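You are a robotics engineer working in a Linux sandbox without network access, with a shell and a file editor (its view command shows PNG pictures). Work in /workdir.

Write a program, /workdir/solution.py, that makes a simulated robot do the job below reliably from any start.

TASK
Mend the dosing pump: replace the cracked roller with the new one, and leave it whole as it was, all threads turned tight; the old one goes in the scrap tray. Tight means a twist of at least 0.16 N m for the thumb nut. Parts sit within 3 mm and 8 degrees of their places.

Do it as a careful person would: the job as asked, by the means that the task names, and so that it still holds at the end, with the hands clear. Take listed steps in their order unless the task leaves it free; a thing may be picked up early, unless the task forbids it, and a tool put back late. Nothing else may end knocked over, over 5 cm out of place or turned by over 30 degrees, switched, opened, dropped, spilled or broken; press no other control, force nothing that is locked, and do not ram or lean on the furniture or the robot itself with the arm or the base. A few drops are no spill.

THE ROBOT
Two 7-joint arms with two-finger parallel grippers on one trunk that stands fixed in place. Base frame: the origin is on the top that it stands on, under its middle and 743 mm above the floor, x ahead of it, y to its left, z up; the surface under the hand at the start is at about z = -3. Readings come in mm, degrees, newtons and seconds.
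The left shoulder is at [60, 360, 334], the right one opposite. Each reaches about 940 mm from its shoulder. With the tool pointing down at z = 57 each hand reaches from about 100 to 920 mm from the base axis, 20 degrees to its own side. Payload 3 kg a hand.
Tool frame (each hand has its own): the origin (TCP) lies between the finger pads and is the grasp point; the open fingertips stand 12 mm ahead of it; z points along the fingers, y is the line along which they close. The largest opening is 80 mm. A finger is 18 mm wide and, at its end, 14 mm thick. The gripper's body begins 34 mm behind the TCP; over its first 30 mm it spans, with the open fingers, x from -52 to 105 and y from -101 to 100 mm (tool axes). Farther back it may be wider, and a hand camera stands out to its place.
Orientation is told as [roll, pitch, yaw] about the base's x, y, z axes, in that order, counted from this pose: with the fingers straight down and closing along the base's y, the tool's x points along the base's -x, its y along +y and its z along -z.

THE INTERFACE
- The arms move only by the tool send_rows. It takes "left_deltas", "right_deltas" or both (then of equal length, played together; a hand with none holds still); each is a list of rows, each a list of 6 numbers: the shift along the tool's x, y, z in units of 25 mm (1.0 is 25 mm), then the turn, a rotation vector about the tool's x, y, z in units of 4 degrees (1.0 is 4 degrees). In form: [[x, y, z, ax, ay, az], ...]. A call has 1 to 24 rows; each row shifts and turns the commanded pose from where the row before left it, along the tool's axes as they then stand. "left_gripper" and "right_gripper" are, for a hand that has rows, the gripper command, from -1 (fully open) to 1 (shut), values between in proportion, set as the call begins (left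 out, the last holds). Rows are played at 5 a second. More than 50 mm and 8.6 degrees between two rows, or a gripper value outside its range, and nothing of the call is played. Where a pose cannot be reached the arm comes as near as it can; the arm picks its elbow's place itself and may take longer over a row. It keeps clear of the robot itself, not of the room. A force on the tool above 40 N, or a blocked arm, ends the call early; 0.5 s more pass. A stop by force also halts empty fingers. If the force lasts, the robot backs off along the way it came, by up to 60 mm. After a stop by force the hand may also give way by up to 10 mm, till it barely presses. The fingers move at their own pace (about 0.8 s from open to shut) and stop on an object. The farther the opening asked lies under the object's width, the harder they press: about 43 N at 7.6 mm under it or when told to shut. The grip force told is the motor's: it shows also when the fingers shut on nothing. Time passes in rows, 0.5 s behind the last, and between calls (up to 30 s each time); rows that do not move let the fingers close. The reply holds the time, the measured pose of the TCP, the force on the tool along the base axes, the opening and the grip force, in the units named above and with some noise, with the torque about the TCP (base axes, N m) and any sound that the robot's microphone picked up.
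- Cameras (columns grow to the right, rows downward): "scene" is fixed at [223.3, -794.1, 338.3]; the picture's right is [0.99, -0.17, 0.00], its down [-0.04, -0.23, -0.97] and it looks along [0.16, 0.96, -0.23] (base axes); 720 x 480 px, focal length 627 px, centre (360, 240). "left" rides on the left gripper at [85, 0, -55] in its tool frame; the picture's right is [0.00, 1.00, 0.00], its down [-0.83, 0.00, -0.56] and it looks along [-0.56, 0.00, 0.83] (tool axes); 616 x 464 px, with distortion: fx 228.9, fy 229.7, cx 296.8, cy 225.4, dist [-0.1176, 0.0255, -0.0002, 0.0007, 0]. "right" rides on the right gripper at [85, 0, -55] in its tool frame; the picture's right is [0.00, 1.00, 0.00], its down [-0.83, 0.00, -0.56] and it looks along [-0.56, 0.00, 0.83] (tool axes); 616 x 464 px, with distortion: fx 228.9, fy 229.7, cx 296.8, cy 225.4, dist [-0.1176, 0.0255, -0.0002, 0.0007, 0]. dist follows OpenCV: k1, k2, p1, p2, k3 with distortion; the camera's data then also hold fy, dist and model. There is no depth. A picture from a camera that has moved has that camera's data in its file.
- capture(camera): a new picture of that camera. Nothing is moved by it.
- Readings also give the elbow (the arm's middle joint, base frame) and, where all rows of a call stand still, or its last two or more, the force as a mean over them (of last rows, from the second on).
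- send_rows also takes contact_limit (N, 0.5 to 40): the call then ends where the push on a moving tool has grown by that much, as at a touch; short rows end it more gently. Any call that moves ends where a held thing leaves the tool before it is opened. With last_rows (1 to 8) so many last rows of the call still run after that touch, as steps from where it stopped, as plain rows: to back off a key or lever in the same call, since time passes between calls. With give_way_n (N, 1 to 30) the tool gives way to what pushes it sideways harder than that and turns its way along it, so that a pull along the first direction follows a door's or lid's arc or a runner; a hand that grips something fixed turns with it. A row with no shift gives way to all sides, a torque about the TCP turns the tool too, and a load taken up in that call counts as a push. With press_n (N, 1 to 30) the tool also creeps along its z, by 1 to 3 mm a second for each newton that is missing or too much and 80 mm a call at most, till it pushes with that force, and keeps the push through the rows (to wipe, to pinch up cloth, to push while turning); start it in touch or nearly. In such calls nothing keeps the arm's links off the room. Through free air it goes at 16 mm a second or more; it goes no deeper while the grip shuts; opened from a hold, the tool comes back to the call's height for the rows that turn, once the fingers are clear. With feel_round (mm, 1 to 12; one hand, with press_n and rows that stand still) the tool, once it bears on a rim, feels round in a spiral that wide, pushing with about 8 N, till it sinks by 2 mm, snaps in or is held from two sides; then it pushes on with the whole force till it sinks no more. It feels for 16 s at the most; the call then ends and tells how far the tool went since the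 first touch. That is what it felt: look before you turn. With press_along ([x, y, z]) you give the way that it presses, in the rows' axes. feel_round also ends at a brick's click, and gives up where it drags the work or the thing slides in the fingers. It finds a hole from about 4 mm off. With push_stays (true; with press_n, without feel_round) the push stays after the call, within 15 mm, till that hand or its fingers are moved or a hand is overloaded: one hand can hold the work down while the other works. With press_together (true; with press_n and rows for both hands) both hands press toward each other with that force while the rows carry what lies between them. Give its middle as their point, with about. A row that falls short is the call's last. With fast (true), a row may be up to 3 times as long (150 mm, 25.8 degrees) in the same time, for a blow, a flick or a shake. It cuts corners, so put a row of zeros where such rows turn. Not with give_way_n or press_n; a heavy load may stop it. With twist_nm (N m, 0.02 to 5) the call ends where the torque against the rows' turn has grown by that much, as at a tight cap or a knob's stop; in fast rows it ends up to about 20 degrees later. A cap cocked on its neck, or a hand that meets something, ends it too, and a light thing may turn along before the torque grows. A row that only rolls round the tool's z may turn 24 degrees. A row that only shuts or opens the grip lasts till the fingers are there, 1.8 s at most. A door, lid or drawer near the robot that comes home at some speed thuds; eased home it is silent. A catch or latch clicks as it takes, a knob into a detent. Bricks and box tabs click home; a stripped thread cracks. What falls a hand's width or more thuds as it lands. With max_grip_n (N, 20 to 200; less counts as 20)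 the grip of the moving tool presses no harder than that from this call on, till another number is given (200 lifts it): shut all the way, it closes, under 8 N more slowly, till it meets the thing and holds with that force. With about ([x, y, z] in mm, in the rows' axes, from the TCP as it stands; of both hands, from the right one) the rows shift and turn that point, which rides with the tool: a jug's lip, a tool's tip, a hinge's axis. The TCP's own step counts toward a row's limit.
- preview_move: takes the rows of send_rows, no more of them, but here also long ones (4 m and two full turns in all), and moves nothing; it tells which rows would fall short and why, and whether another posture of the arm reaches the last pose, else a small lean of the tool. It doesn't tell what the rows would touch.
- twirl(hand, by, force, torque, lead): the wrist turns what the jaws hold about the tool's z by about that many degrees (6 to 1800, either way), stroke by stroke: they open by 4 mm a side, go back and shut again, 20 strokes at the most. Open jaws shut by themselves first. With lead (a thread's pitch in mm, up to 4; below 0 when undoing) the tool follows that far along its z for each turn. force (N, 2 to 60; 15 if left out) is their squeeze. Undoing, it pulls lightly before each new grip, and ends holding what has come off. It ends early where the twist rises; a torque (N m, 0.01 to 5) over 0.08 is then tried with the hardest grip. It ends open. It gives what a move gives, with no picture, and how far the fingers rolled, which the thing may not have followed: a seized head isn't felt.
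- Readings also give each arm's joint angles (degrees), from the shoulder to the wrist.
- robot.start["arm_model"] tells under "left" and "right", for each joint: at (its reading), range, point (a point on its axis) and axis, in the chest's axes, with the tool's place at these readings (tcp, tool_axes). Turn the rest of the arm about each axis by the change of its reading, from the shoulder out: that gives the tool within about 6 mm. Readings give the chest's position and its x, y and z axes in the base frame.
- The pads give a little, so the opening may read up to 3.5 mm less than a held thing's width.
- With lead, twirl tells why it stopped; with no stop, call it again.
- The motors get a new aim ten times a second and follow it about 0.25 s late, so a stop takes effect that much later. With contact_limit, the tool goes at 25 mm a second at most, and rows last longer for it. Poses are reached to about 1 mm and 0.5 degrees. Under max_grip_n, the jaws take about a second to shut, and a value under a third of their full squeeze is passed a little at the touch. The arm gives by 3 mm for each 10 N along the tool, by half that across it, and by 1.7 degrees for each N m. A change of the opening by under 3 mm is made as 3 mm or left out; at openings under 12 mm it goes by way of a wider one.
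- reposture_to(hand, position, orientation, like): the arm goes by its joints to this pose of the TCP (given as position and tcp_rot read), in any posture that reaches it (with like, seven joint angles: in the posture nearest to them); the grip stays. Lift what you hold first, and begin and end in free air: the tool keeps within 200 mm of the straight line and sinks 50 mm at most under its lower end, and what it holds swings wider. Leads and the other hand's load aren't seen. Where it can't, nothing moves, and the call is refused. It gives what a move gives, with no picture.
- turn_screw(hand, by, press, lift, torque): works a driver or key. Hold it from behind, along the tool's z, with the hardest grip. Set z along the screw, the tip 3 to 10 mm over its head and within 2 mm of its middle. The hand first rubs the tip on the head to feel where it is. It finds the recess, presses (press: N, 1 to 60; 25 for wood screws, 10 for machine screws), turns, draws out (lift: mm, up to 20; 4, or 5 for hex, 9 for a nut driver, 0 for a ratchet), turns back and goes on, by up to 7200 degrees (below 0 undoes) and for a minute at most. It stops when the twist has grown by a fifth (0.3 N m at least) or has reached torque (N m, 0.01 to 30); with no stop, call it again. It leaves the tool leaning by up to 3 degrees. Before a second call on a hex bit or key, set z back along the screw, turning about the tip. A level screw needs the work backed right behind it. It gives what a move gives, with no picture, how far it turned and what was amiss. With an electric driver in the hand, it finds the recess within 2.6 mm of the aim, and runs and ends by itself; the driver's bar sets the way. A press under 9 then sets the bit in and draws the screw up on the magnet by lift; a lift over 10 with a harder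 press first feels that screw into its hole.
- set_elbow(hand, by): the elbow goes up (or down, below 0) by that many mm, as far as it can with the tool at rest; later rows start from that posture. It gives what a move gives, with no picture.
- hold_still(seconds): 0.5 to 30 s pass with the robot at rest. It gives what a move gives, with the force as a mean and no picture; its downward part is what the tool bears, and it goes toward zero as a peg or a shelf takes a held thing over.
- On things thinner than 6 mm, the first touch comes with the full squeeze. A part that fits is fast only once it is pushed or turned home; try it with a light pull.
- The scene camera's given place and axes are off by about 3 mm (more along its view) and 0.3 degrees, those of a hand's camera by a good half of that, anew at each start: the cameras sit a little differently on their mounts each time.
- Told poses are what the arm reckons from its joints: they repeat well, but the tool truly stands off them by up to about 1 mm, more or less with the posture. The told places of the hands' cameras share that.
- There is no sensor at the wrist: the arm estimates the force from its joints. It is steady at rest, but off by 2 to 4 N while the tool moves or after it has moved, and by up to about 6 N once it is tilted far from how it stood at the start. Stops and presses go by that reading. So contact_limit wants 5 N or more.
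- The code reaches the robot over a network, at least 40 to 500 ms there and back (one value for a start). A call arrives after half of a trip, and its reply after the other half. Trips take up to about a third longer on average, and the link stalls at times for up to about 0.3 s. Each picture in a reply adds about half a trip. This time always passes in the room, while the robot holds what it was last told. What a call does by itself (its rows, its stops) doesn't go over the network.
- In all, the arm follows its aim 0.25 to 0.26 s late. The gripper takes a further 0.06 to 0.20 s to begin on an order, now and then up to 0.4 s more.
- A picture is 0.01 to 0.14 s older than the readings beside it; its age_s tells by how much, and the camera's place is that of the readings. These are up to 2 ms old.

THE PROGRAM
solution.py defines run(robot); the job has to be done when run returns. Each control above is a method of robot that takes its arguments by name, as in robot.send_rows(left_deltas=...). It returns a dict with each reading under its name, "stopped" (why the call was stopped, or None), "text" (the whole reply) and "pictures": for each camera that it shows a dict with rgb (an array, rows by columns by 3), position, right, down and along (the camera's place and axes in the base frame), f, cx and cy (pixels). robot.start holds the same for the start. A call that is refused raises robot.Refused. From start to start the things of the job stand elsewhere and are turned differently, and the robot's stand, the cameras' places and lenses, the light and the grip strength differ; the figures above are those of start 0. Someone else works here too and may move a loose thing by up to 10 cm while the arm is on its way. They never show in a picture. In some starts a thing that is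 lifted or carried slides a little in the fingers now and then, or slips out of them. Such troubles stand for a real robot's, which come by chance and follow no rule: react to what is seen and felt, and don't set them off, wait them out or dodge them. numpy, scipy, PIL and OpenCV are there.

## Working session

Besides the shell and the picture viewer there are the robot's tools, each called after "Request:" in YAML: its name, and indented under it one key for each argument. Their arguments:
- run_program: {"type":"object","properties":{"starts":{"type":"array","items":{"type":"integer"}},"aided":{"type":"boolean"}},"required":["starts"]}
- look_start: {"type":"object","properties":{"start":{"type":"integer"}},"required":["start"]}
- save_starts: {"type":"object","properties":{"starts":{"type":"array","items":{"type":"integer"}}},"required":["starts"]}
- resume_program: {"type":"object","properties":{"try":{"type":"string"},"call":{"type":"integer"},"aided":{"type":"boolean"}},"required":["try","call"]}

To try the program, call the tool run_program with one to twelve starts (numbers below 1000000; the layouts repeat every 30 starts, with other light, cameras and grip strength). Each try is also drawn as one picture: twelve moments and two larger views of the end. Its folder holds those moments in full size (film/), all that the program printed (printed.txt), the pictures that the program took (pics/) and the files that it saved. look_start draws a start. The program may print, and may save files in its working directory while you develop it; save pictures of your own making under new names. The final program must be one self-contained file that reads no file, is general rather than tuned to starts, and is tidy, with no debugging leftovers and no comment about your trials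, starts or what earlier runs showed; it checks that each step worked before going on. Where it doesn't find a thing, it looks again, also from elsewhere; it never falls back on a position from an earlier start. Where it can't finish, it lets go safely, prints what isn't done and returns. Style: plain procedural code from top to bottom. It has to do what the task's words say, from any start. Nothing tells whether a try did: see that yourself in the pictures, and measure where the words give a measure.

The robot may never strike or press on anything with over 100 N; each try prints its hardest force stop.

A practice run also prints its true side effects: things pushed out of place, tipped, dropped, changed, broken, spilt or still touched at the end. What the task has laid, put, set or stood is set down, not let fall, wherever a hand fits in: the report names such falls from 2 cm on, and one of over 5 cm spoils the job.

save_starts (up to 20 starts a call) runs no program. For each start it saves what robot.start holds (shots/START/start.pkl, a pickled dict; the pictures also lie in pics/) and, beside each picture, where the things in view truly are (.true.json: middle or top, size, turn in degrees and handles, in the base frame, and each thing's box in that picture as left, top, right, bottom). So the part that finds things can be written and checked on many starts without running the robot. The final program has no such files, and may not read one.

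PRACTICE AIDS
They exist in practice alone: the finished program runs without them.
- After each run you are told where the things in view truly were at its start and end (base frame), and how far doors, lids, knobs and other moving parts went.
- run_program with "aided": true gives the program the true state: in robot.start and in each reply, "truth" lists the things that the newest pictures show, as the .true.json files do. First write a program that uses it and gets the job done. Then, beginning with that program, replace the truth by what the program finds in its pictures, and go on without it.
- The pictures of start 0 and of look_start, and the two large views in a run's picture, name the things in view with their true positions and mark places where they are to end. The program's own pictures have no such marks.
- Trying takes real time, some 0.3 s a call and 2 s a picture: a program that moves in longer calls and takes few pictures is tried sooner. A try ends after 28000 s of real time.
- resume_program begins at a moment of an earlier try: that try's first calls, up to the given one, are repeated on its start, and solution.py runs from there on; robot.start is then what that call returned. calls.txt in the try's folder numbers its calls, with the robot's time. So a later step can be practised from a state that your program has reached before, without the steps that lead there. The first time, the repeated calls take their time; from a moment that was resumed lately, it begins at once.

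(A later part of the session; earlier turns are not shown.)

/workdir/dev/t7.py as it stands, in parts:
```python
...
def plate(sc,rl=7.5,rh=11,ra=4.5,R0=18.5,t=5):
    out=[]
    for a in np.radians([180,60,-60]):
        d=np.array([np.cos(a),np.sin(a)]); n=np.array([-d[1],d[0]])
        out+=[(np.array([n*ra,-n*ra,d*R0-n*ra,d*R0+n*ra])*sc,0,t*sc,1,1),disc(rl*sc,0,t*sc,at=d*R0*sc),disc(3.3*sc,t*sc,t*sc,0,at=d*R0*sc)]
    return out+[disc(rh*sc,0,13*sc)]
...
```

View /workdir/dev/m.png

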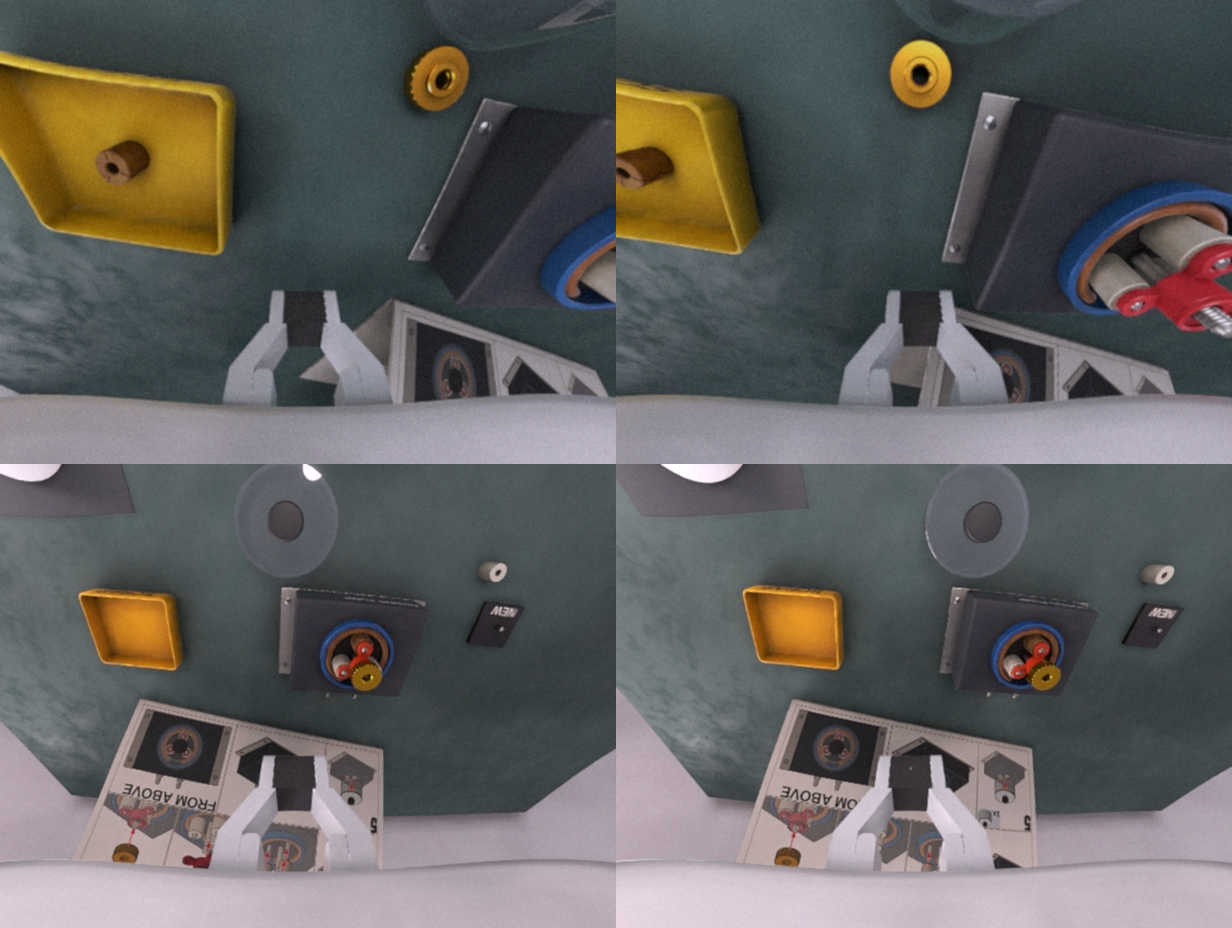

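```bash
cd /workdir/dev; cat > pl.py <<'EOF'
import sys,glob,re,pickle
for f in sorted(sum([glob.glob(f'runs/{r}_start*/log.txt') for r in sys.argv[1:]],[])):
    L=open(f).read(); out=[]
    for m in re.finditer(r'> feed_on rotor plate(.*?)< feed_on None(.*?)\n(.*?> push_home rotor plate.*?\n.*?\n)',L,re.S):
        zs=re.findall(r"'limit': (?:9|11).0} \[[-\d.]+, [-\d.]+, ([-\d.]+)\]",m.group(0))
        out.append(('plate',re.search(r'err (\[.*?\])',m.group(2)).group(1) if 'err' in m.group(2) else '',len(zs),zs[0],re.findall(r"'n': 15.0} \[[-\d.]+, [-\d.]+, ([-\d.]+)\]",m.group(0))))
    for nm in ('new roller','cover'):
      for m in re.finditer(r'> feed_on %s(.*?)< feed_on None'%nm,L,re.S): out.append((nm[:5],m.group(1).count("'limit': 9")))
    print(f[5:-8],*out)
EOF
python pl.py 030 032 | tr -d "'"
```

```text
030_start11 (plate, [-0.3, -0.4, 0.1], 10, 91.1, [89.6]) (new r, 3) (cover, 1)
030_start19 (plate, [0.5, 0.1, -0.3], 1, 87.3, [87.3]) (new r, 3) (cover, 1)
030_start24 (plate, [0.8, 0.5, 0.2], 5, 110.0, [89.9]) (new r, 1) (cover, 1)
030_start25
030_start27 (plate, [0.5, -0.2, 0.9], 1, 85.1, [85.0]) (new r, 1) (new r, 3)
030_start28
030_start8 (plate, [1.3, 0.3, 0.3], 1, 85.5, [85.5]) (new r, 1) (cover, 1)
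030_start9 (plate, [0.9, -0.6, 0.7], 1, 84.9, [84.8]) (new r, 1) (cover, 1)
032_start1 (plate, [0.9, 0.9, -0.0], 1, 84.7, [84.4]) (new r, 1) (cover, 1)
032_start14 (plate, [0.7, 0.2, -0.8], 1, 90.2, [90.1]) (new r, 1) (cover, 1)
032_start16 (plate, [0.6, -0.7, 0.3], 10, 98.1, [98.3]) (plate, [0.6, 0.3, 0.1], 1, 93.1, [93.1]) (new r, 1) (cover, 1)
032_start17 (plate, [1.0, 0.0, 0.1], 1, 89.2, [89.2]) (new r, 2)
032_start20 (plate, [1.6, 0.7, -0.6], 1, 82.5, [82.5]) (new r, 1) (cover, 1)
032_start25 (plate, [0.7, 1.3, -1.0], 1, 86.0, [85.9]) (new r, 1) (cover, 1)
032_start27 (plate, [0.4, -0.5, 0.5], 1, 84.4, [84.4]) (new r, 1) (cover, 1)
032_start28 (plate, [0.7, -1.5, -0.3], 1, 92.9, [92.9]) (new r, 1) (cover, 1)
032_start3 (plate, [0.8, -1.1, -0.0], 1, 92.1, [90.8]) (new r, 1) (cover, 1)
032_start4 (plate, [0.9, 0.4, -1.0], 2, 104.2, [83.7]) (new r, 1) (cover, 1)
```

```bash
cd /workdir/dev && wc -l src/*.py && cat src/a_base.py
```

```text
  254 src/a_base.py
  319 src/b_see.py
  316 src/c_move.py
  251 src/d_hand.py
  389 src/e_job.py
   89 src/z_harness.py
 1618 total
"""Replace the cracked roller of the dosing pump.

The arm that has more room at the pump does the job, guided by its hand camera. The other
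one is parked, and only fetches loose parts that the first can't get at.
Cover, thumb nut and rotor plate come off and are laid on the table, the cracked roller
goes into the scrap tray, the new one onto its pin, and the pump is put together again.

Lengths are in mm, angles in degrees. The sizes given here are nominal: they are
multiplied by a scale that is measured by touch, from the table to the top of the cover.
"""
import contextlib
import itertools
import re
from types import SimpleNamespace

import cv2
import numpy as np
from scipy.optimize import minimize
from scipy.spatial.transform import Rotation

AXES = np.eye(3)
UP = AXES[2]
TOOL_DOWN = np.diag([-1.0, 1.0, -1.0])
STILL = [0.0] * 6

SHOULDER = (60.0, 360.0, 0.0)           # of the left arm; the right arm is its mirror image
HOME = (330.0, 30.0, 350.0)             # where the hand has room on all sides
PARK = (500.0, 450.0, 560.0)            # where it is out of the other arm's way
CAMERA = np.array([85.0, 0.0, -55.0])   # in the tool's axes
FINGERTIP = 12.0                        # ahead of the TCP
WRIST = 207.0                           # behind the TCP
WRIST_NEAR, WRIST_FAR = 308.0, 750.0    # from the shoulder: the arm is cramped nearer, and stretched farther
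WRIST_X = 140.0                         # behind this, the trunk is in the way
YAW_RANGE = (-200.0, 40.0)              # what the left wrist allows
PITCH_RANGE = (-30.0, 45.0)             # what the hand's body allows close to the table
BODY_ROW = 380                          # below this row a picture shows the gripper's body

BOX_TOP, RING_TOP, PIN_TOP, STUD_TOP, COVER_TOP = 49.5, 60.0, 81.0, 97.0, 110.0
PIN_CIRCLE = 18.5
THREAD_PITCH = 1.25
NUT_TORQUE = 0.25                       # N m; tight is 0.16
LEAFLET_LEAN = 61.0

SURE = dict(dark=0.4, yellow=0.4, red=0.5, brown=0.33, pale=0.6)   # the likeness from which a part counts as seen

CELL = 3.0                              # of the map of the table
MAP_X, MAP_Y = np.meshgrid(np.arange(90, 700, CELL), np.arange(-520, 580, CELL), indexing="ij")

job = SimpleNamespace()                 # all that is known about the robot and the room


class Trouble(Exception):
    """A step didn't work out."""


class OutOfReach(Trouble):
    """The arm has fallen short of a pose."""


# ---------------------------------------------------------------- geometry

def norm(vector):
    return float(np.linalg.norm(vector))


def wrap(angle, about=0.0, period=360.0):
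    return (angle - about + period / 2) % period - period / 2 + about


def heading(vector):
    return float(np.degrees(np.arctan2(vector[1], vector[0])))


def toward(angle):
    return np.array([np.cos(np.radians(angle)), np.sin(np.radians(angle)), 0.0])


def tilt_of(axis):
    return float(np.degrees(np.arccos(np.clip(axis[2], -1, 1))))


def turned(yaw, pitch=0.0):
    return Rotation.from_euler("ZY", [yaw, pitch], degrees=True).as_matrix()


def tool_axes(yaw, pitch):
    """A positive pitch raises the camera's side of the hand."""
    return turned(yaw, pitch) @ TOOL_DOWN


def at_height(point, z):
    return np.array([point[0], point[1], z], float)


def ramp(values, zero, one):
    return np.clip((values - zero) / (one - zero), 0, 1)


def blur(image, sigma):
    return cv2.GaussianBlur(image, (0, 0), sigma)


# ---------------------------------------------------------------- the parts

def disc(radius, low, high, shade=1.0, end_shade=None, at=(0, 0)):
    """A round piece of a part, with the shades that it has in the part's colour map."""
    angles = np.linspace(0, 2 * np.pi, 36, endpoint=False)
    return prism(radius * np.c_[np.cos(angles), np.sin(angles)] + at, low, high, shade, end_shade)


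def prism(outline, low, high, shade=1.0, end_shade=None):
    corners = np.c_[np.tile(outline, (2, 1)), np.repeat([low, high], len(outline))]
    return corners, shade, shade if end_shade is None else end_shade


def make_part(name, colour, pieces, body, width, tip, seat_height):
    """The origin of a part is the middle of the cylinder that it is gripped by.

    pieces: how it looks, from the bottom up. body: the cylinders (radius, low, high) that it fills.
    width: the opening that the jaws read on it. tip: where the fingertips stand along its axis.
    seat_height: of its origin over the table when it is fitted.
    """
    return SimpleNamespace(name=name, colour=colour, pieces=pieces, body=body, width=width, tip=tip,
                           seat_height=seat_height, foot=-body[0][1], radius=max(body)[0],
                           p=None, R=AXES, grip_yaw=0.0, beyond=None,
                           fitted=False, seat=None, seat_yaw=0.0, seat_grip_yaw=0.0)


def make_roller(name, colour):
    pieces = [disc(3.4, -11, -11, 0), disc(10, -11, 11, 0.65, 1), disc(3.4, 11, 11, 0)]
    return make_part(name, colour, pieces, [(10, -11, 11)], 18.4, 0.0, 64.0)


def make_parts():
    arms = []
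    for angle in (0, 120, 240):
        along, across = PIN_CIRCLE * toward(angle)[:2], 5.3 * toward(angle + 90)[:2]
        arms += [prism([across, -across, along - across, along + across], -7.5, -3.5),
                 disc(7.3, -7.5, -3.3, at=along), disc(3.3, -3.3, -3.3, 0, at=along)]
    job.cover = make_part("cover", "dark", [disc(45, -13, -13, -0.3), disc(10, -12, -6), disc(14.15, -6, 6)],
                          [(45, -72.5, -12), (14.5, -12, 6)], 27.9, -10.5, 122.0)
    job.nut = make_part("thumb nut", "yellow", [disc(6.5, -7.5, -2.3), disc(14.3, -2.3, 7.5)],
                        [(6.5, -7.5, -2.3), (14.5, -2.3, 7.5)], 27.9, -5.5, 95.5)
    job.plate = make_part("rotor plate", "red", arms + [disc(11, -7.5, 6.5)],
                          [(26, -7.5, -3), (11, -3, 7.5)], 20.5, -1.1, 82.5)
    job.old = make_roller("cracked roller", "brown")
    job.new = make_roller("new roller", "pale")
    job.bore = SimpleNamespace(colour="hole", pieces=[disc(3.4, 11, 11)])
    job.parts = [job.cover, job.nut, job.plate, job.old, job.new]


def height(nominal):
    return job.table + nominal * job.scale


def lowest(part, R):
    """How far the part reaches under its origin in the attitude R."""
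    upright = R[2, 2]
    return job.scale * max(radius * np.sqrt(max(0, 1 - upright ** 2)) - min(low * upright, high * upright)
                           for radius, low, high in part.body)


# ---------------------------------------------------------------- room to move

def block(middle, R, half):
    """An obstacle: a box by its three half sizes, or a cylinder by its radius and half height."""
    return np.asarray(middle, float), R, np.asarray(half, float)


def standing(place, yaw, half, top):
    return block(at_height(place, (job.table + top) / 2), turned(yaw), [*half, (top - job.table) / 2])


def part_blocks(part):
    return [block(part.p + part.R[:, 2] * job.scale * (low + high) / 2, part.R,
                  job.scale * np.array([radius, (high - low) / 2])) for radius, low, high in part.body]


def pump_blocks():
    if job.pump is None:
        return []
    s, yaw = job.scale, job.pump_yaw
    return [standing(job.pump, yaw, [58 * s, 73 * s], height(BOX_TOP)),
            standing(job.pump, yaw, [59 * s, 88 * s], height(4)),
            standing(job.pump + 64 * s * toward(yaw), yaw, [9, 18], height(BOX_TOP)),
            standing(job.pump, yaw, [42 * s], height(RING_TOP)),
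            standing(job.pump, yaw, [29 * s], height(PIN_TOP)),
            standing(job.pump, yaw, [5], height(STUD_TOP))]


def tray_blocks():
    walls = []
    for side in range(4):
        yaw, half = job.tray.yaw + 90 * side, np.roll(job.tray.half, side)
        walls.append(standing(job.tray.p + (half[0] - 3) * toward(yaw), yaw, [5, half[1] + 2], height(28)))
    return walls


def obstacles(but=None):
    blocks = pump_blocks() + job.leaflet + (tray_blocks() if job.tray else [])
    for part in job.parts:
        if part.p is not None and part is not but and part is not job.held:
            blocks += part_blocks(part)
    return blocks


def gap(points, blocks):
    """The least distance from the points to the blocks; negative inside."""
    least = np.inf
    for middle, R, half in blocks:
        local = np.abs((np.atleast_2d(points) - middle) @ R)
        if len(half) == 2:
            local = np.c_[np.hypot(local[:, 0], local[:, 1]), local[:, 2]]
        local = local - half
        least = min(least, (np.linalg.norm(np.maximum(local, 0), axis=1) + np.minimum(local.max(1), 0)).min())
    return least


def finger_boxes(opening):
    inner = opening / 2
    return [((-9, 9), (side * inner, side * (inner + thick)), span) for side in (-1, 1)
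            for thick, span in ((14, (-9, FINGERTIP)), (21, (-17, -9)), (27, (-36, -17)))]


def hand_points(opening):
    """Points on the skin of the hand and wrist, in the tool's axes."""
    boxes = finger_boxes(opening) + [((-23, 23), (-101, 101), (-55, -35)), ((-33, 33), (-101, 101), (-112, -55)),
                                     ((-52, -25), (-15, 15), (-85, -47)), ((33, 106), (-14, 14), (-90, -54)),
                                     ((-46, 46), (-46, 46), (-240, -112))]
    points = []
    for spans in boxes:
        step = 12 if spans[2][1] > -55 else 25
        grid = np.stack(np.meshgrid(*[np.linspace(a, b, int(abs(b - a) / step) + 2) for a, b in spans]), -1)
        skin = np.ones(grid.shape[:3], bool)
        skin[1:-1, 1:-1, 1:-1] = False
        points.append(grid[skin])
    return np.vstack(points)


def held_points():
    """Points on the rims of the part in the hand, in the tool's axes."""
    rims = np.vstack([disc(*cylinder)[0][::2] for cylinder in job.held.body])
    return job.scale * rims @ job.hold.R.T + job.hold.p


def placed(points, pose):
    p, yaw, pitch = pose
    return points @ tool_axes(yaw, pitch).T + p


def in_sight(eye, point, margin=0.0):
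    return gap(np.linspace(point, eye, 60), pump_blocks() + job.leaflet) > margin
```

```bash
cd /workdir/dev && cat src/b_see.py
```

```text
# ---------------------------------------------------------------- pictures

def channels(picture):
    return np.log(blur(picture["rgb"].astype(np.float32), 0.7) + 3)


def tints(logs):
    return np.diff(logs - job.arm.white, axis=-1)


def learn_colours(picture):
    """Takes white from the gripper's body, and the table's tint from a picture that is mostly table."""
    logs = channels(picture)
    body = logs[410:450, 100:500].mean((0, 1))
    job.arm.white = body - body.mean()
    job.arm.table_tint = np.median(tints(logs[:200]), (0, 1))


def make_view(picture, R, opening):
    """Adds colour maps, from 0 to 1, to a picture."""
    logs = channels(picture)
    red, green, blue = (logs - job.arm.white).transpose(2, 0, 1)
    off_tint = np.linalg.norm(blur(tints(logs), 0.8) - job.arm.table_tint, axis=2)
    table = ramp(off_tint / norm(job.arm.table_tint), 0.85, 0.3)
    light = np.log(np.exp(logs).mean(2))
    light -= np.median(light[:BODY_ROW][table[:BODY_ROW] >= np.percentile(table[:BODY_ROW], 85)])
    hole = ramp(light - blur(light, 5), 0, -0.7)
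    view = dict(picture, tool=R, table=table, light=light, hole=hole, warmth=red - green,
                yellow=ramp(green - blue, 0.3, 0.7) * ramp(red - green, 0.75, 0.55),
                red=ramp(red - green, 0.45, 0.8),
                brown=ramp(red - green, 0.05, 0.25) * ramp(red - green, 0.9, 0.6)
                * ramp(green - blue - 1.4 * (red - green), 0.35, 0.05) * (1 - hole),
                dark=ramp(light, 0.3, -0.9),
                pale=0.7 * ramp(light, -0.1, 1.1) + 0.3 * (1 - table))
    view["open"] = np.ones(light.shape, np.float32)
    view["open"][BODY_ROW:] = 0
    for _, across, along in finger_boxes(opening + 1):
        face = np.array(list(itertools.product([9], across, along)))
        pixels = project(view, (face - CAMERA) @ R.T + picture["position"])
        cv2.fillConvexPoly(view["open"], cv2.convexHull(pixels.round().astype(np.int32)), 0)
    return view


def eye_of(view):
    return view["position"] + view["tool"] @ job.arm.camera_error


def project(view, points):
    rays = np.atleast_2d(points) - eye_of(view)
    depth = np.maximum(rays @ view["along"], 1.0)
    x, y = np.clip(rays @ view["right"] / depth, -3, 3), np.clip(rays @ view["down"] / depth, -3, 3)
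    k1, k2, p1, p2, k3 = view["dist"]
    r2 = x * x + y * y
    radial = 1 + r2 * (k1 + r2 * (k2 + r2 * k3))
    return np.c_[view["f"] * (x * radial + 2 * p1 * x * y + p2 * (r2 + 2 * x * x)) + view["cx"],
                 view["fy"] * (y * radial + p1 * (r2 + 2 * y * y) + 2 * p2 * x * y) + view["cy"]]


def ray_through(view, pixel):
    lens = np.array([[view["f"], 0, view["cx"]], [0, view["fy"], view["cy"]], [0, 0, 1]])
    x, y = cv2.undistortPointsIter(np.array([[pixel]], float), lens, np.array(view["dist"], float), None, None,
                                   (cv2.TERM_CRITERIA_COUNT, 30, 0))[0, 0]
    ray = x * np.array(view["right"]) + y * np.array(view["down"]) + view["along"]
    return ray / norm(ray)


def sample(view, colour, points):
    """A colour map at points in the room; zero where the hand hides them."""
    pixels = project(view, np.reshape(points, (-1, 3))).astype(np.float32).reshape(len(points), -1, 2)
    return cv2.remap(view[colour] * view["open"], pixels, None, cv2.INTER_LINEAR)


def from_above(view, colour, z):
    return sample(view, colour, np.dstack([MAP_X, MAP_Y, np.full(MAP_X.shape, z)]))


def distances_to(place):
    return np.hypot(MAP_X - place[0], MAP_Y - place[1])


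def peaks(response, count, apart):
    """The places and values of the highest peaks in a map of the table."""
    response, found = response.copy(), []
    for _ in range(count):
        cell = np.unravel_index(response.argmax(), response.shape)
        found.append((np.array([MAP_X[cell], MAP_Y[cell], 0.0]), float(response[cell])))
        response[distances_to(found[-1][0]) < apart] = -np.inf
    return found


def patch(yaw, along, across):
    """A filter for maps of the table: the mean over a turned rectangle."""
    reach = np.ceil(np.hypot(np.abs(along).max(), np.abs(across).max()) / CELL)
    x, y = CELL * np.mgrid[-reach:reach + 1, -reach:reach + 1]
    u, v, _ = np.tensordot(turned(yaw).T, [x, y, 0 * x], 1)
    inside = (u >= along[0]) & (u <= along[1]) & (v >= across[0]) & (v <= across[1])
    return (inside / inside.sum()).astype(np.float32)


def mean_over(image, yaw, along, across):
    return cv2.filter2D(image, -1, patch(yaw, along, across), borderType=cv2.BORDER_REPLICATE)


# ---------------------------------------------------------------- matching parts with pictures

def window(part, view, p, R, margin):
    """The rows and columns that the part covers, or None if it is out of the picture."""
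    pixels = project(view, job.scale * np.vstack([piece[0] for piece in part.pieces]) @ R.T + p)
    size = (view["open"].shape[1], BODY_ROW)
    low, high = np.clip([pixels.min(0) - margin, pixels.max(0) + margin], 0, size).astype(int)
    middle = project(view, p)[0]
    if min(*middle, *(size - middle)) < 5 or not view["open"][int(middle[1]), int(middle[0])]:
        return None
    return slice(low[1], high[1]), slice(low[0], high[0])


def edges(image):
    return blur(image, 0.7) - blur(image, 2.5)


def sketch(part, view, p, R, area):
    """The edges that the part would show in its colour map."""
    rows, columns = area
    size = (columns.stop - columns.start, rows.stop - rows.start)
    canvas = np.zeros((3 * size[1], 3 * size[0]), np.float32)
    level = (eye_of(view) - p) @ R[:, 2] / job.scale
    for corners, shade, end_shade in part.pieces[::1 if level > 0 else -1]:
        pixels = project(view, job.scale * corners @ R.T + p) - (columns.start, rows.start)
        pixels = (16 * (3 * pixels + 1)).round().astype(np.int32)
        cv2.fillConvexPoly(canvas, cv2.convexHull(pixels), shade, shift=4)
        if end_shade != shade and not corners[0, 2] < level < corners[-1, 2]:
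            cv2.fillConvexPoly(canvas, np.split(pixels, 2)[int(level > 0)], end_shade, shift=4)
    return edges(cv2.resize(canvas, size, interpolation=cv2.INTER_AREA)) * view["open"][area]


def edges_seen(view, colour):
    if colour + " edges" not in view:
        view[colour + " edges"] = edges(view[colour]) * view["open"]
    return view[colour + " edges"]


def likeness(part, view, p, R):
    """How well the picture shows the part in that pose, up to 1."""
    area = window(part, view, p, R, 8)
    if area is None:
        return 0.0
    drawn, seen = sketch(part, view, p, R, area), edges_seen(view, part.colour)[area]
    near = np.minimum(blur(np.abs(drawn), 1.5) / 0.05, 1)
    return float((drawn * seen).sum() / np.sqrt((drawn ** 2).sum() * (near * (seen ** 2 + 4e-4)).sum() + 1e-9))


def line_of_sight(part, view, p, R, reach):
    """The ray to the part's origin, searched for within reach of p."""
    area = window(part, view, p, R, 5)
    if area is None:
        return None
    pad = int(reach * view["f"] / norm(p - eye_of(view))) + 1
    seen = np.pad(edges_seen(view, part.colour), pad)
    seen = seen[area[0].start:area[0].stop + 2 * pad, area[1].start:area[1].stop + 2 * pad]
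    shift = cv2.minMaxLoc(cv2.matchTemplate(seen, sketch(part, view, p, R, area), cv2.TM_CCORR))[3]
    return ray_through(view, project(view, p)[0] + shift - pad)


def triangulate(part, views, p, R, reach):
    """Where the lines of sight meet; where they leave it open, the height of p is kept."""
    normal, target = np.diag([1e-6, 1e-6, 0.004]), np.diag([1e-6, 1e-6, 0.004]) @ p
    for view in views:
        ray = line_of_sight(part, view, p, R, reach)
        if ray is not None:
            across = AXES - np.outer(ray, ray)
            normal, target = normal + across, target + across @ eye_of(view)
    return np.linalg.solve(normal, target)


def climb(score, count):
    """The highest score near zero, for arguments that matter in steps of about one."""
    best = np.zeros(count)
    for size in (1.0, 0.4):
        simplex = best + size * np.vstack([np.zeros(count), np.eye(count)])
        best = minimize(lambda u: -score(u), best, method="Nelder-Mead",
                        options=dict(initial_simplex=simplex, xatol=0.04, fatol=1, maxfev=60 * count)).x
    return best


def refine(part, views, p, R, shifts, turns=()):
    """The best pose near (p, R) by the given shifts and turns, and its likeness in each view."""
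    shifts, turns = np.reshape(shifts, (-1, 3)), np.reshape(turns, (-1, 3))

    def pose(u):
        turn = Rotation.from_rotvec(4 * u[len(shifts):] @ turns, degrees=True).as_matrix()
        return p + u[:len(shifts)] @ shifts, turn @ R

    best = climb(lambda u: sum(likeness(part, view, *pose(u)) for view in views), len(shifts) + len(turns))
    return *pose(best), [likeness(part, view, *pose(best)) for view in views]


def attitudes(part):
    """The ways in which a loose part may rest."""
    yaw = heading(part.R[:, 0]) if part.R[2, 2] > 0.7 else part.seat_yaw
    if part is job.plate:
        return [turned(yaw + turn) for turn in range(-60, 60, 15)]
    return [turned(yaw)] + [turned(way, 90) for way in range(0, 360 if part is job.cover else 180, 30)]


def rough_poses(part, views, place, support, reach):
    """(likeness, p, R) for each attitude of a part near that place, the best first."""
    poses = []
    for R in attitudes(part):
        p = triangulate(part, views, at_height(place, support + lowest(part, R)), R, reach)
        poses.append((np.mean([likeness(part, view, p, R) for view in views]), p, R))
    return sorted(poses, key=lambda pose: -pose[0])


def exact_pose(part, views, place, support, reach):
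    """(p, R, likeness in each view) of a part near that place."""
    fits = []
    for _, p, R in rough_poses(part, views, place, support, reach)[:2]:
        turns = R.T if part is job.plate else R.T[:2]
        fits.append(refine(part, views, p, R, AXES, turns))
    p, R, likes = max(fits, key=lambda fit: sum(fit[2]))
    if R[2, 2] < 0 and len(part.body) == 1:
        R = R @ TOOL_DOWN
    return p, R, likes


def support_at(place):
    """The height of what a part would lie on."""
    return height(BOX_TOP) if gap(at_height(place, height(25)), pump_blocks()[:1]) < 0 else job.table


def sightings(part, views):
    """The places where the pictures seem to show a loose part, the likeliest first."""
    size = min(part.width, 22) / CELL
    others = [pin for pin in job.pins if part is job.new and norm(pin - part.seat) > 1]
    seeds, found = [], []
    for view, support, rise in itertools.product(views, (job.table, height(BOX_TOP)), {part.foot, part.radius}):
        plan = from_above(view, part.colour, support + rise)
        for place, _ in peaks(blur(plan, 0.25 * size) - blur(plan, size), 14, 25):
            point = at_height(place, support + rise)
            if support_at(place) == support and in_sight(eye_of(view), point) and \
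                    all(norm(point - seed) > 10 for seed in seeds):
                seeds.append(point)
    for seed in seeds:
        seen = [view for view in views if in_sight(eye_of(view), seed) and window(part, view, seed, AXES, 0)]
        if not seen:
            continue
        like, p, R = rough_poses(part, seen, seed, support_at(seed), 8)[0]
        resting = -12 < p[2] - lowest(part, R) - support_at(p) < 25
        if like > 0.4 and resting and all(norm(p - pin) > 12 for pin in others):
            found.append((like * min(len(seen), 3) ** 0.3, p))
    places = []
    for _, p in sorted(found, key=lambda item: -item[0]):
        if all(norm(p - other) > 20 for other in places):
            places.append(p)
    return places


# ---------------------------------------------------------------- the things that stand on the table

def map_table(views):
    """Marks where the bare table is seen in any of the pictures."""
    bare = np.max([blur(from_above(view, "table", job.table), 0.7) for view in views], 0)
    job.taken = ramp(bare, 0.95, 0.75).astype(np.float32)


def find_pump(views):
    """Looks for the pump's footprint with the cover's knob over it. Tells whether it was found."""
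    yaws = np.arange(-30, 31, 3)
    fits = np.array([2.3 * mean_over(job.taken, yaw, (-58, 58), (-86, 86))
                     - 2.3 * mean_over(job.taken, yaw, (-80, 80), (-108, 108)) for yaw in yaws])
    found = []
    for place, value in peaks(fits.max(0), 8, 60):
        p = triangulate(job.cover, views, at_height(place, height(job.cover.seat_height)), AXES, 20)
        like = np.mean(sorted(likeness(job.cover, view, p, AXES) for view in views)[-3:])
        if value > 0.3 and like > 0.3 and abs(p[2] - height(job.cover.seat_height)) < 30:
            found.append((like + value, p))
    if found:
        job.cover.p = max(found, key=lambda item: item[0])[1]
        job.pump = at_height(job.cover.p, 0)
        job.pump_yaw = float(yaws[fits[:, distances_to(job.pump) < 10].max(1).argmax()])
    return bool(found)


def find_leaflet():
    """The leaflet's foot is the long straight end of the bare table behind the pump; it leans back from there."""
    behind = MAP_X > job.pump[0] + 75
    feet = []
    for yaw in np.arange(-40, 41, 2):
        step = mean_over(job.taken, yaw, (1, 12), (-180, 180)) - mean_over(job.taken, yaw, (-12, -1), (-180, 180))
        feet.append((*peaks(step * behind, 1, 0)[0], yaw))
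    place, value, yaw = max(feet, key=lambda foot: foot[1])
    job.leaflet = []
    if value > 0.5:
        along = np.arange(-330, 331, CELL)
        line = place + 8 * toward(yaw) + along[:, None] * toward(yaw + 90)
        cells = ((line[:, 1::-1] - (MAP_Y[0, 0], MAP_X[0, 0])) / CELL).astype(np.float32)[None]
        bare = along[cv2.remap(job.taken, cells, None, cv2.INTER_LINEAR)[0] < 0.5]
        right, left = max(bare[bare < -150], default=-330), min(bare[bare > 150], default=330)
        R = turned(yaw, -LEAFLET_LEAN)
        foot = at_height(place, job.table + 10) + (left + right) / 2 * toward(yaw + 90)
        job.leaflet = [block(foot + R @ [160, 0, -100], R, [175, (left - right) / 2, 100])]


def find_tray(views):
    """Looks for the yellow scrap tray. Tells whether it was found."""
    seen = np.sum([from_above(view, "open", height(14)) for view in views], 0)
    yellow = np.sum([from_above(view, "yellow", height(14)) > 0.25 for view in views], 0) > 0.5 * np.maximum(seen, 1)
    outlines = cv2.findContours(yellow.astype(np.uint8), cv2.RETR_EXTERNAL, cv2.CHAIN_APPROX_NONE)[0]
    if not outlines:
        return False
    (column, row), size, angle = cv2.minAreaRect(max(outlines, key=cv2.contourArea))
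    half = (np.array(size) + 1) * CELL / 2
    if half.min() < 38 or half.max() > 80:
        return False
    job.tray = SimpleNamespace(p=np.array([MAP_X[0, 0] + row * CELL, MAP_Y[0, 0] + column * CELL, 0]),
                               yaw=90 - angle, half=half)
    return True
```

```bash
cd /workdir/dev && cat src/c_move.py
```

```text
# ---------------------------------------------------------------- moving the arm

def make_arm(name, side):
    shoulder, home, park = np.array([SHOULDER, HOME, PARK]) * [1, side, 1]
    return SimpleNamespace(name=name, side=side, shoulder=shoulder, home=home, park=park,
                           yaws=sorted(side * yaw for yaw in YAW_RANGE),
                           camera_error=np.zeros(3), white=None, table_tint=None)


def reach(arm, place):
    return norm((place - arm.shoulder)[:2])


def bearing(place):
    return heading(place - job.arm.shoulder)


def reading(name):
    return job.reply[f"{job.arm.name}_{name}"]


def for_arm(**arguments):
    return {f"{job.arm.name}_{name}": value for name, value in arguments.items()}


def measured():
    R = Rotation.from_euler("xyz", reading("tcp_rot"), degrees=True).as_matrix() @ TOOL_DOWN
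    return np.array(reading("position"), float), R


def rebase():
    """Goes on from the measured pose instead of the commanded one."""
    job.p, job.R = measured()
    yaw, job.pitch, _ = Rotation.from_matrix(job.R @ TOOL_DOWN).as_euler("ZYX", degrees=True)
    job.yaw = wrap(yaw, job.arm.side * reading("joint angles")[6] + bearing(job.p))


def take_in(reply):
    """Keeps track of the hand and of the part in it. Returns why the call was stopped, if it was."""
    job.reply, stopped, part = reply, reply["stopped"] or "", job.held
    short = "out of reach" in reply["text"]
    if stopped or short:
        rebase()
    if part:
        p, R = measured()
        part.p, part.R = p + R @ job.hold.p, R @ job.hold.R
        if "left the tool" in stopped or reading("width") < 0.6 * part.width:
            job.held, part.p = None, at_height(part.p, support_at(part.p) + part.foot)
            raise Trouble(f"the {part.name} has slipped out of the fingers")
    if short:
        raise OutOfReach("the arm falls short of its aim")
    return stopped


def kept_out(p, radius):
    """The point, shifted away from the shoulder to at least that radius."""
    return p + max(0, radius - reach(job.arm, p)) * toward(bearing(p))


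def route(start, end, step, turn=7.5):
    """Poses (p, yaw, pitch) from start to end, on a line that bends where it passes close to the shoulder."""
    first, last = (np.r_[p, yaw, pitch, min(reach(job.arm, p), 430)] for p, yaw, pitch in (start, end))
    bow = 1 / np.sinc((bearing(end[0]) - bearing(start[0])) / 360) ** 3
    count = int(max(1, np.ceil(bow * norm(end[0] - start[0]) / step), np.ceil(norm((last - first)[3:5]) / turn)))
    return [(kept_out(row[:3], row[5]), row[3], row[4]) for row in np.linspace(first, last, count + 1)]


def rows_through(p, R, poses):
    rows = []
    for next_p, yaw, pitch in poses:
        next_R = tool_axes(yaw, pitch)
        turn = Rotation.from_matrix(R.T @ next_R).as_rotvec(degrees=True)
        rows.append(np.r_[R.T @ (next_p - p) / 25, turn / 4].tolist())
        p, R = next_p, next_R
    return rows


def play(poses, **options):
    for first in range(0, len(poses), 24):
        some = poses[first:first + 24]
        rows = rows_through(job.p, job.R, some)
        job.p, job.yaw, job.pitch = some[-1]
        job.R = tool_axes(job.yaw, job.pitch)
        stopped = take_in(job.robot.send_rows(**for_arm(deltas=rows), **options))
        if stopped:
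            return stopped
    return ""


def move(p, yaw=None, pitch=None, step=30.0, **options):
    """Moves in a line. Returns why it was stopped, if it was."""
    end = (p, job.yaw if yaw is None else yaw, job.pitch if pitch is None else pitch)
    return play(route((job.p, job.yaw, job.pitch), end, step)[1:], **options)


def move_freely(p, yaw=None, pitch=None, step=30.0):
    if move(p, yaw, pitch, step):
        raise Trouble("the arm has met something on its way")


def settle(p, yaw, pitch):
    """Moves to a pose nearby and corrects what the arm has missed it by."""
    move_freely(p, yaw, pitch, 12)
    for _ in range(3):
        here, R = measured()
        if norm((here - p)[:2]) < 0.4 and abs(here[2] - p[2]) < 0.8 and norm(R - tool_axes(yaw, pitch)) < 0.015:
            return
        rebase()
        move_freely(p, yaw, pitch, 3)
    if norm(measured()[0] - p) > 3:
        raise Trouble("the arm is held off its aim")


def carried_points():
    points = hand_points(reading("width"))
    return np.vstack([points, held_points()]) if job.held else points


def clear_height(poses, z, margin):
    """The least height of the TCP, from z upward, at which the hand has room in all these poses."""
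    points, blocks = carried_points(), obstacles()
    cloud = np.vstack([placed(points, (at_height(p, 0), yaw, pitch)) for p, yaw, pitch in poses])
    z = max(z, job.table + margin - cloud[:, 2].min())
    while gap(cloud + z * UP, blocks) < margin:
        z += 6
    return z


def slack(pose):
    """How far the wrist keeps from where the arm is cramped or stretched."""
    wrist = placed(-WRIST * UP, pose)
    return min(reach(job.arm, wrist) - WRIST_NEAR, WRIST_FAR - reach(job.arm, wrist), wrist[0] - WRIST_X)


def way_to(pose, step, turn):
    """Up, across and down to the pose, over all that is in the way and round where the arm is cramped."""
    here = (job.p, job.yaw, job.pitch)
    level = [here, pose]
    if min(map(slack, route(here, pose, 15))) < min(0, slack(here), slack(pose)) - 5:
        level[1:1] = [(kept_out(p, 430), yaw, pitch) for p, yaw, pitch in level]
    across = sum((route(a, b, 15) for a, b in zip(level, level[1:])), [])
    z = clear_height(across, min(max(job.p[2], pose[0][2]), 350), 12)
    corners = [here] + [(at_height(p, z), yaw, pitch) for p, yaw, pitch in level] + [pose]
    return [route(a, b, step, turn)[1:] for a, b in zip(corners, corners[1:])
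            if norm(a[0] - b[0]) + abs(a[1] - b[1]) + abs(a[2] - b[2]) > 0.01]


def last_row_short(poses):
    """The number of the last of these poses that the arm would fall short of, or 0."""
    text = job.robot.preview_move(**for_arm(deltas=rows_through(job.p, job.R, poses)))["text"]
    short = re.search(r"fall short: row ([^(]*)", text)
    return max(map(int, re.findall(r"\d+", short.group(1)))) if short else 0


def edge_homeward():
    """Takes a step out of a place where the arm is stretched or hemmed in."""
    here, points, blocks = (job.p, job.yaw, job.pitch), carried_points(), obstacles()
    room = min(gap(placed(points, here), blocks) - 0.5, 8)
    steps = [job.p + length * toward(way) + rise * UP
             for length in (25, 60) for way in range(0, 360, 30) for rise in (0, 30)]
    for p in sorted(steps, key=lambda p: norm(p - job.arm.home)):
        way = route(here, (p, job.yaw, job.pitch), 8)[1:]
        if gap(np.vstack([placed(points, pose) for pose in way]), blocks) > room and not last_row_short(way):
            return move_freely(p, step=12)


def go_to(pose):
    for tries_left in range(3, -1, -1):
        try:
            for leg in way_to(pose, 22 if job.held else 35, 7.5):
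                if play(leg):
                    raise Trouble("the arm has met something on its way")
            return
        except OutOfReach:
            if not tries_left or norm((job.p - pose[0])[:2]) < 40:
                raise
            edge_homeward()


def straighten_arm():
    """The arm's spare joint drifts as it moves about. This untwists it, high over the table."""
    go_to((job.arm.home, 0, 0))
    take_in(job.robot.reposture_to(hand=job.arm.name, position=job.p.tolist(), orientation=[0, 0, 0],
                                   like=[50, -10, 0, 130, 0, 60, 50]))
    rebase()


def travel(p, yaw, pitch):
    if abs(reading("joint angles")[2]) > 40 and not job.held:
        straighten_arm()
    go_to((p, yaw, pitch))


def reachable(*poses):
    """Whether the arm reaches the poses, one after the other, and can rise from the last one."""
    p, yaw, pitch = poses[-1]
    asked = [*poses, (at_height(p, job.table + 80), yaw, pitch), (at_height(p, job.table + 150), yaw, pitch)]
    way = sum(way_to(poses[0], 70, 25), [])[-18:]
    return last_row_short(way + asked) <= len(way)


def feel_down(z, expected, limit=6.0):
    """Lowers the hand toward z till it touches. A stop well above the expected height has to repeat to count."""
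    for _ in range(2):
        if not move(at_height(job.p, z), step=2, contact_limit=limit):
            return False
        if job.p[2] < expected + 2:
            break
        limit += 2
    return True


def press(newtons, rows=8):
    """Pushes along the tool with that force."""
    take_in(job.robot.send_rows(**for_arm(deltas=[STILL] * rows), press_n=newtons))
    rebase()


def set_jaws(opening):
    take_in(job.robot.send_rows(**for_arm(deltas=[STILL], gripper=1 - opening / 40)))


def opening_for(part):
    return part.width * job.scale + 14


def let_go():
    part, job.held = job.held, None
    set_jaws(opening_for(part))


# ---------------------------------------------------------------- looking

def capture():
    return job.robot.capture(camera=job.arm.name)["pictures"][job.arm.name]


def look():
    return make_view(capture(), measured()[1], reading("width"))


def use_arm(arm):
    """Goes on with that arm and its camera; the other arm is parked out to its side."""
    if job.arm is not arm:
        go_to((job.arm.park, 0, 0))
        job.arm, job.failed_grips = arm, []
        rebase()
    if arm.white is None:
        travel(np.array([400.0, 200.0 * arm.side, 345.0]), 0, 20)
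        learn_colours(capture())


def stance(place):
    """A yaw and pitch in which the arm can hold the camera over that place."""
    lean = np.clip((420 - reach(job.arm, place)) / 180, 0, 1)
    return lean * np.clip(bearing(place), -60, 60), lean * 30


def look_from(eye, yaw, pitch):
    """A picture with the camera as near to that place as there is room and reach for."""
    p = eye - tool_axes(yaw, pitch) @ CAMERA
    with contextlib.suppress(OutOfReach):
        travel(at_height(p, clear_height([(p, yaw, pitch)], p[2], 15)), yaw, pitch)
    return look()


def look_closely(point, distance=130.0):
    """Two pictures from the sides and one from straight above."""
    yaw, pitch = stance(point)
    above = point + distance * UP
    eyes = [above + 65 * toward(yaw + side) for side in (90, -90, 0, 45, -45)]
    eyes.sort(key=lambda eye: not in_sight(eye, point + 0.15 * (eye - point), 10))
    return [look_from(eye, yaw, pitch) for eye in eyes[:2] + [above]]


def look_over_table(wider=False):
    """Pictures of the whole work area from high above."""
    places = [(400, 200), (520, 50), (400, -100), (290, 30)]
    if wider:
        places = [(380, 380), (520, 330), (540, -20), (440, -200), (310, -200)]
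    views = []
    for place in places:
        with contextlib.suppress(OutOfReach):
            travel(at_height(place, 345), 0, 20)
        views.append(look())
    return views


def pin_down(part, point):
    """Looks at a point from close by and, if the part is there, notes its pose. Tells whether it is."""
    views = look_closely(point)
    support = max(support_at(point), point[2] - max(part.foot, part.radius) - 3)
    p, R, likes = exact_pose(part, views, point, support, 14)
    if np.median(likes) < SURE[part.colour] or likes[-1] < 0.7 * SURE[part.colour]:
        return False
    if tilt_of(R[:, 2]) < 7:
        R = turned(heading(R[:, 0]))
        resting = support_at(p) + part.foot * job.scale
        p = at_height(p, resting) if abs(p[2] - resting) < 2.5 else p
    part.p, part.R = p, R
    return True


def locate(part):
    """Finds a loose part: first where it was last, then round about, then all over the table."""
    if part.p is not None and pin_down(part, part.p):
        return
    last, part.p = part.p, None
    for attempt in range(0 if last is not None else 1, 3):
        views = look_closely(at_height(last, job.table), 290) if attempt == 0 else look_over_table(attempt == 2)
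        for point in sightings(part, views)[:3]:
            if pin_down(part, point):
                return
    raise Trouble(f"the {part.name} is nowhere to be seen")
```

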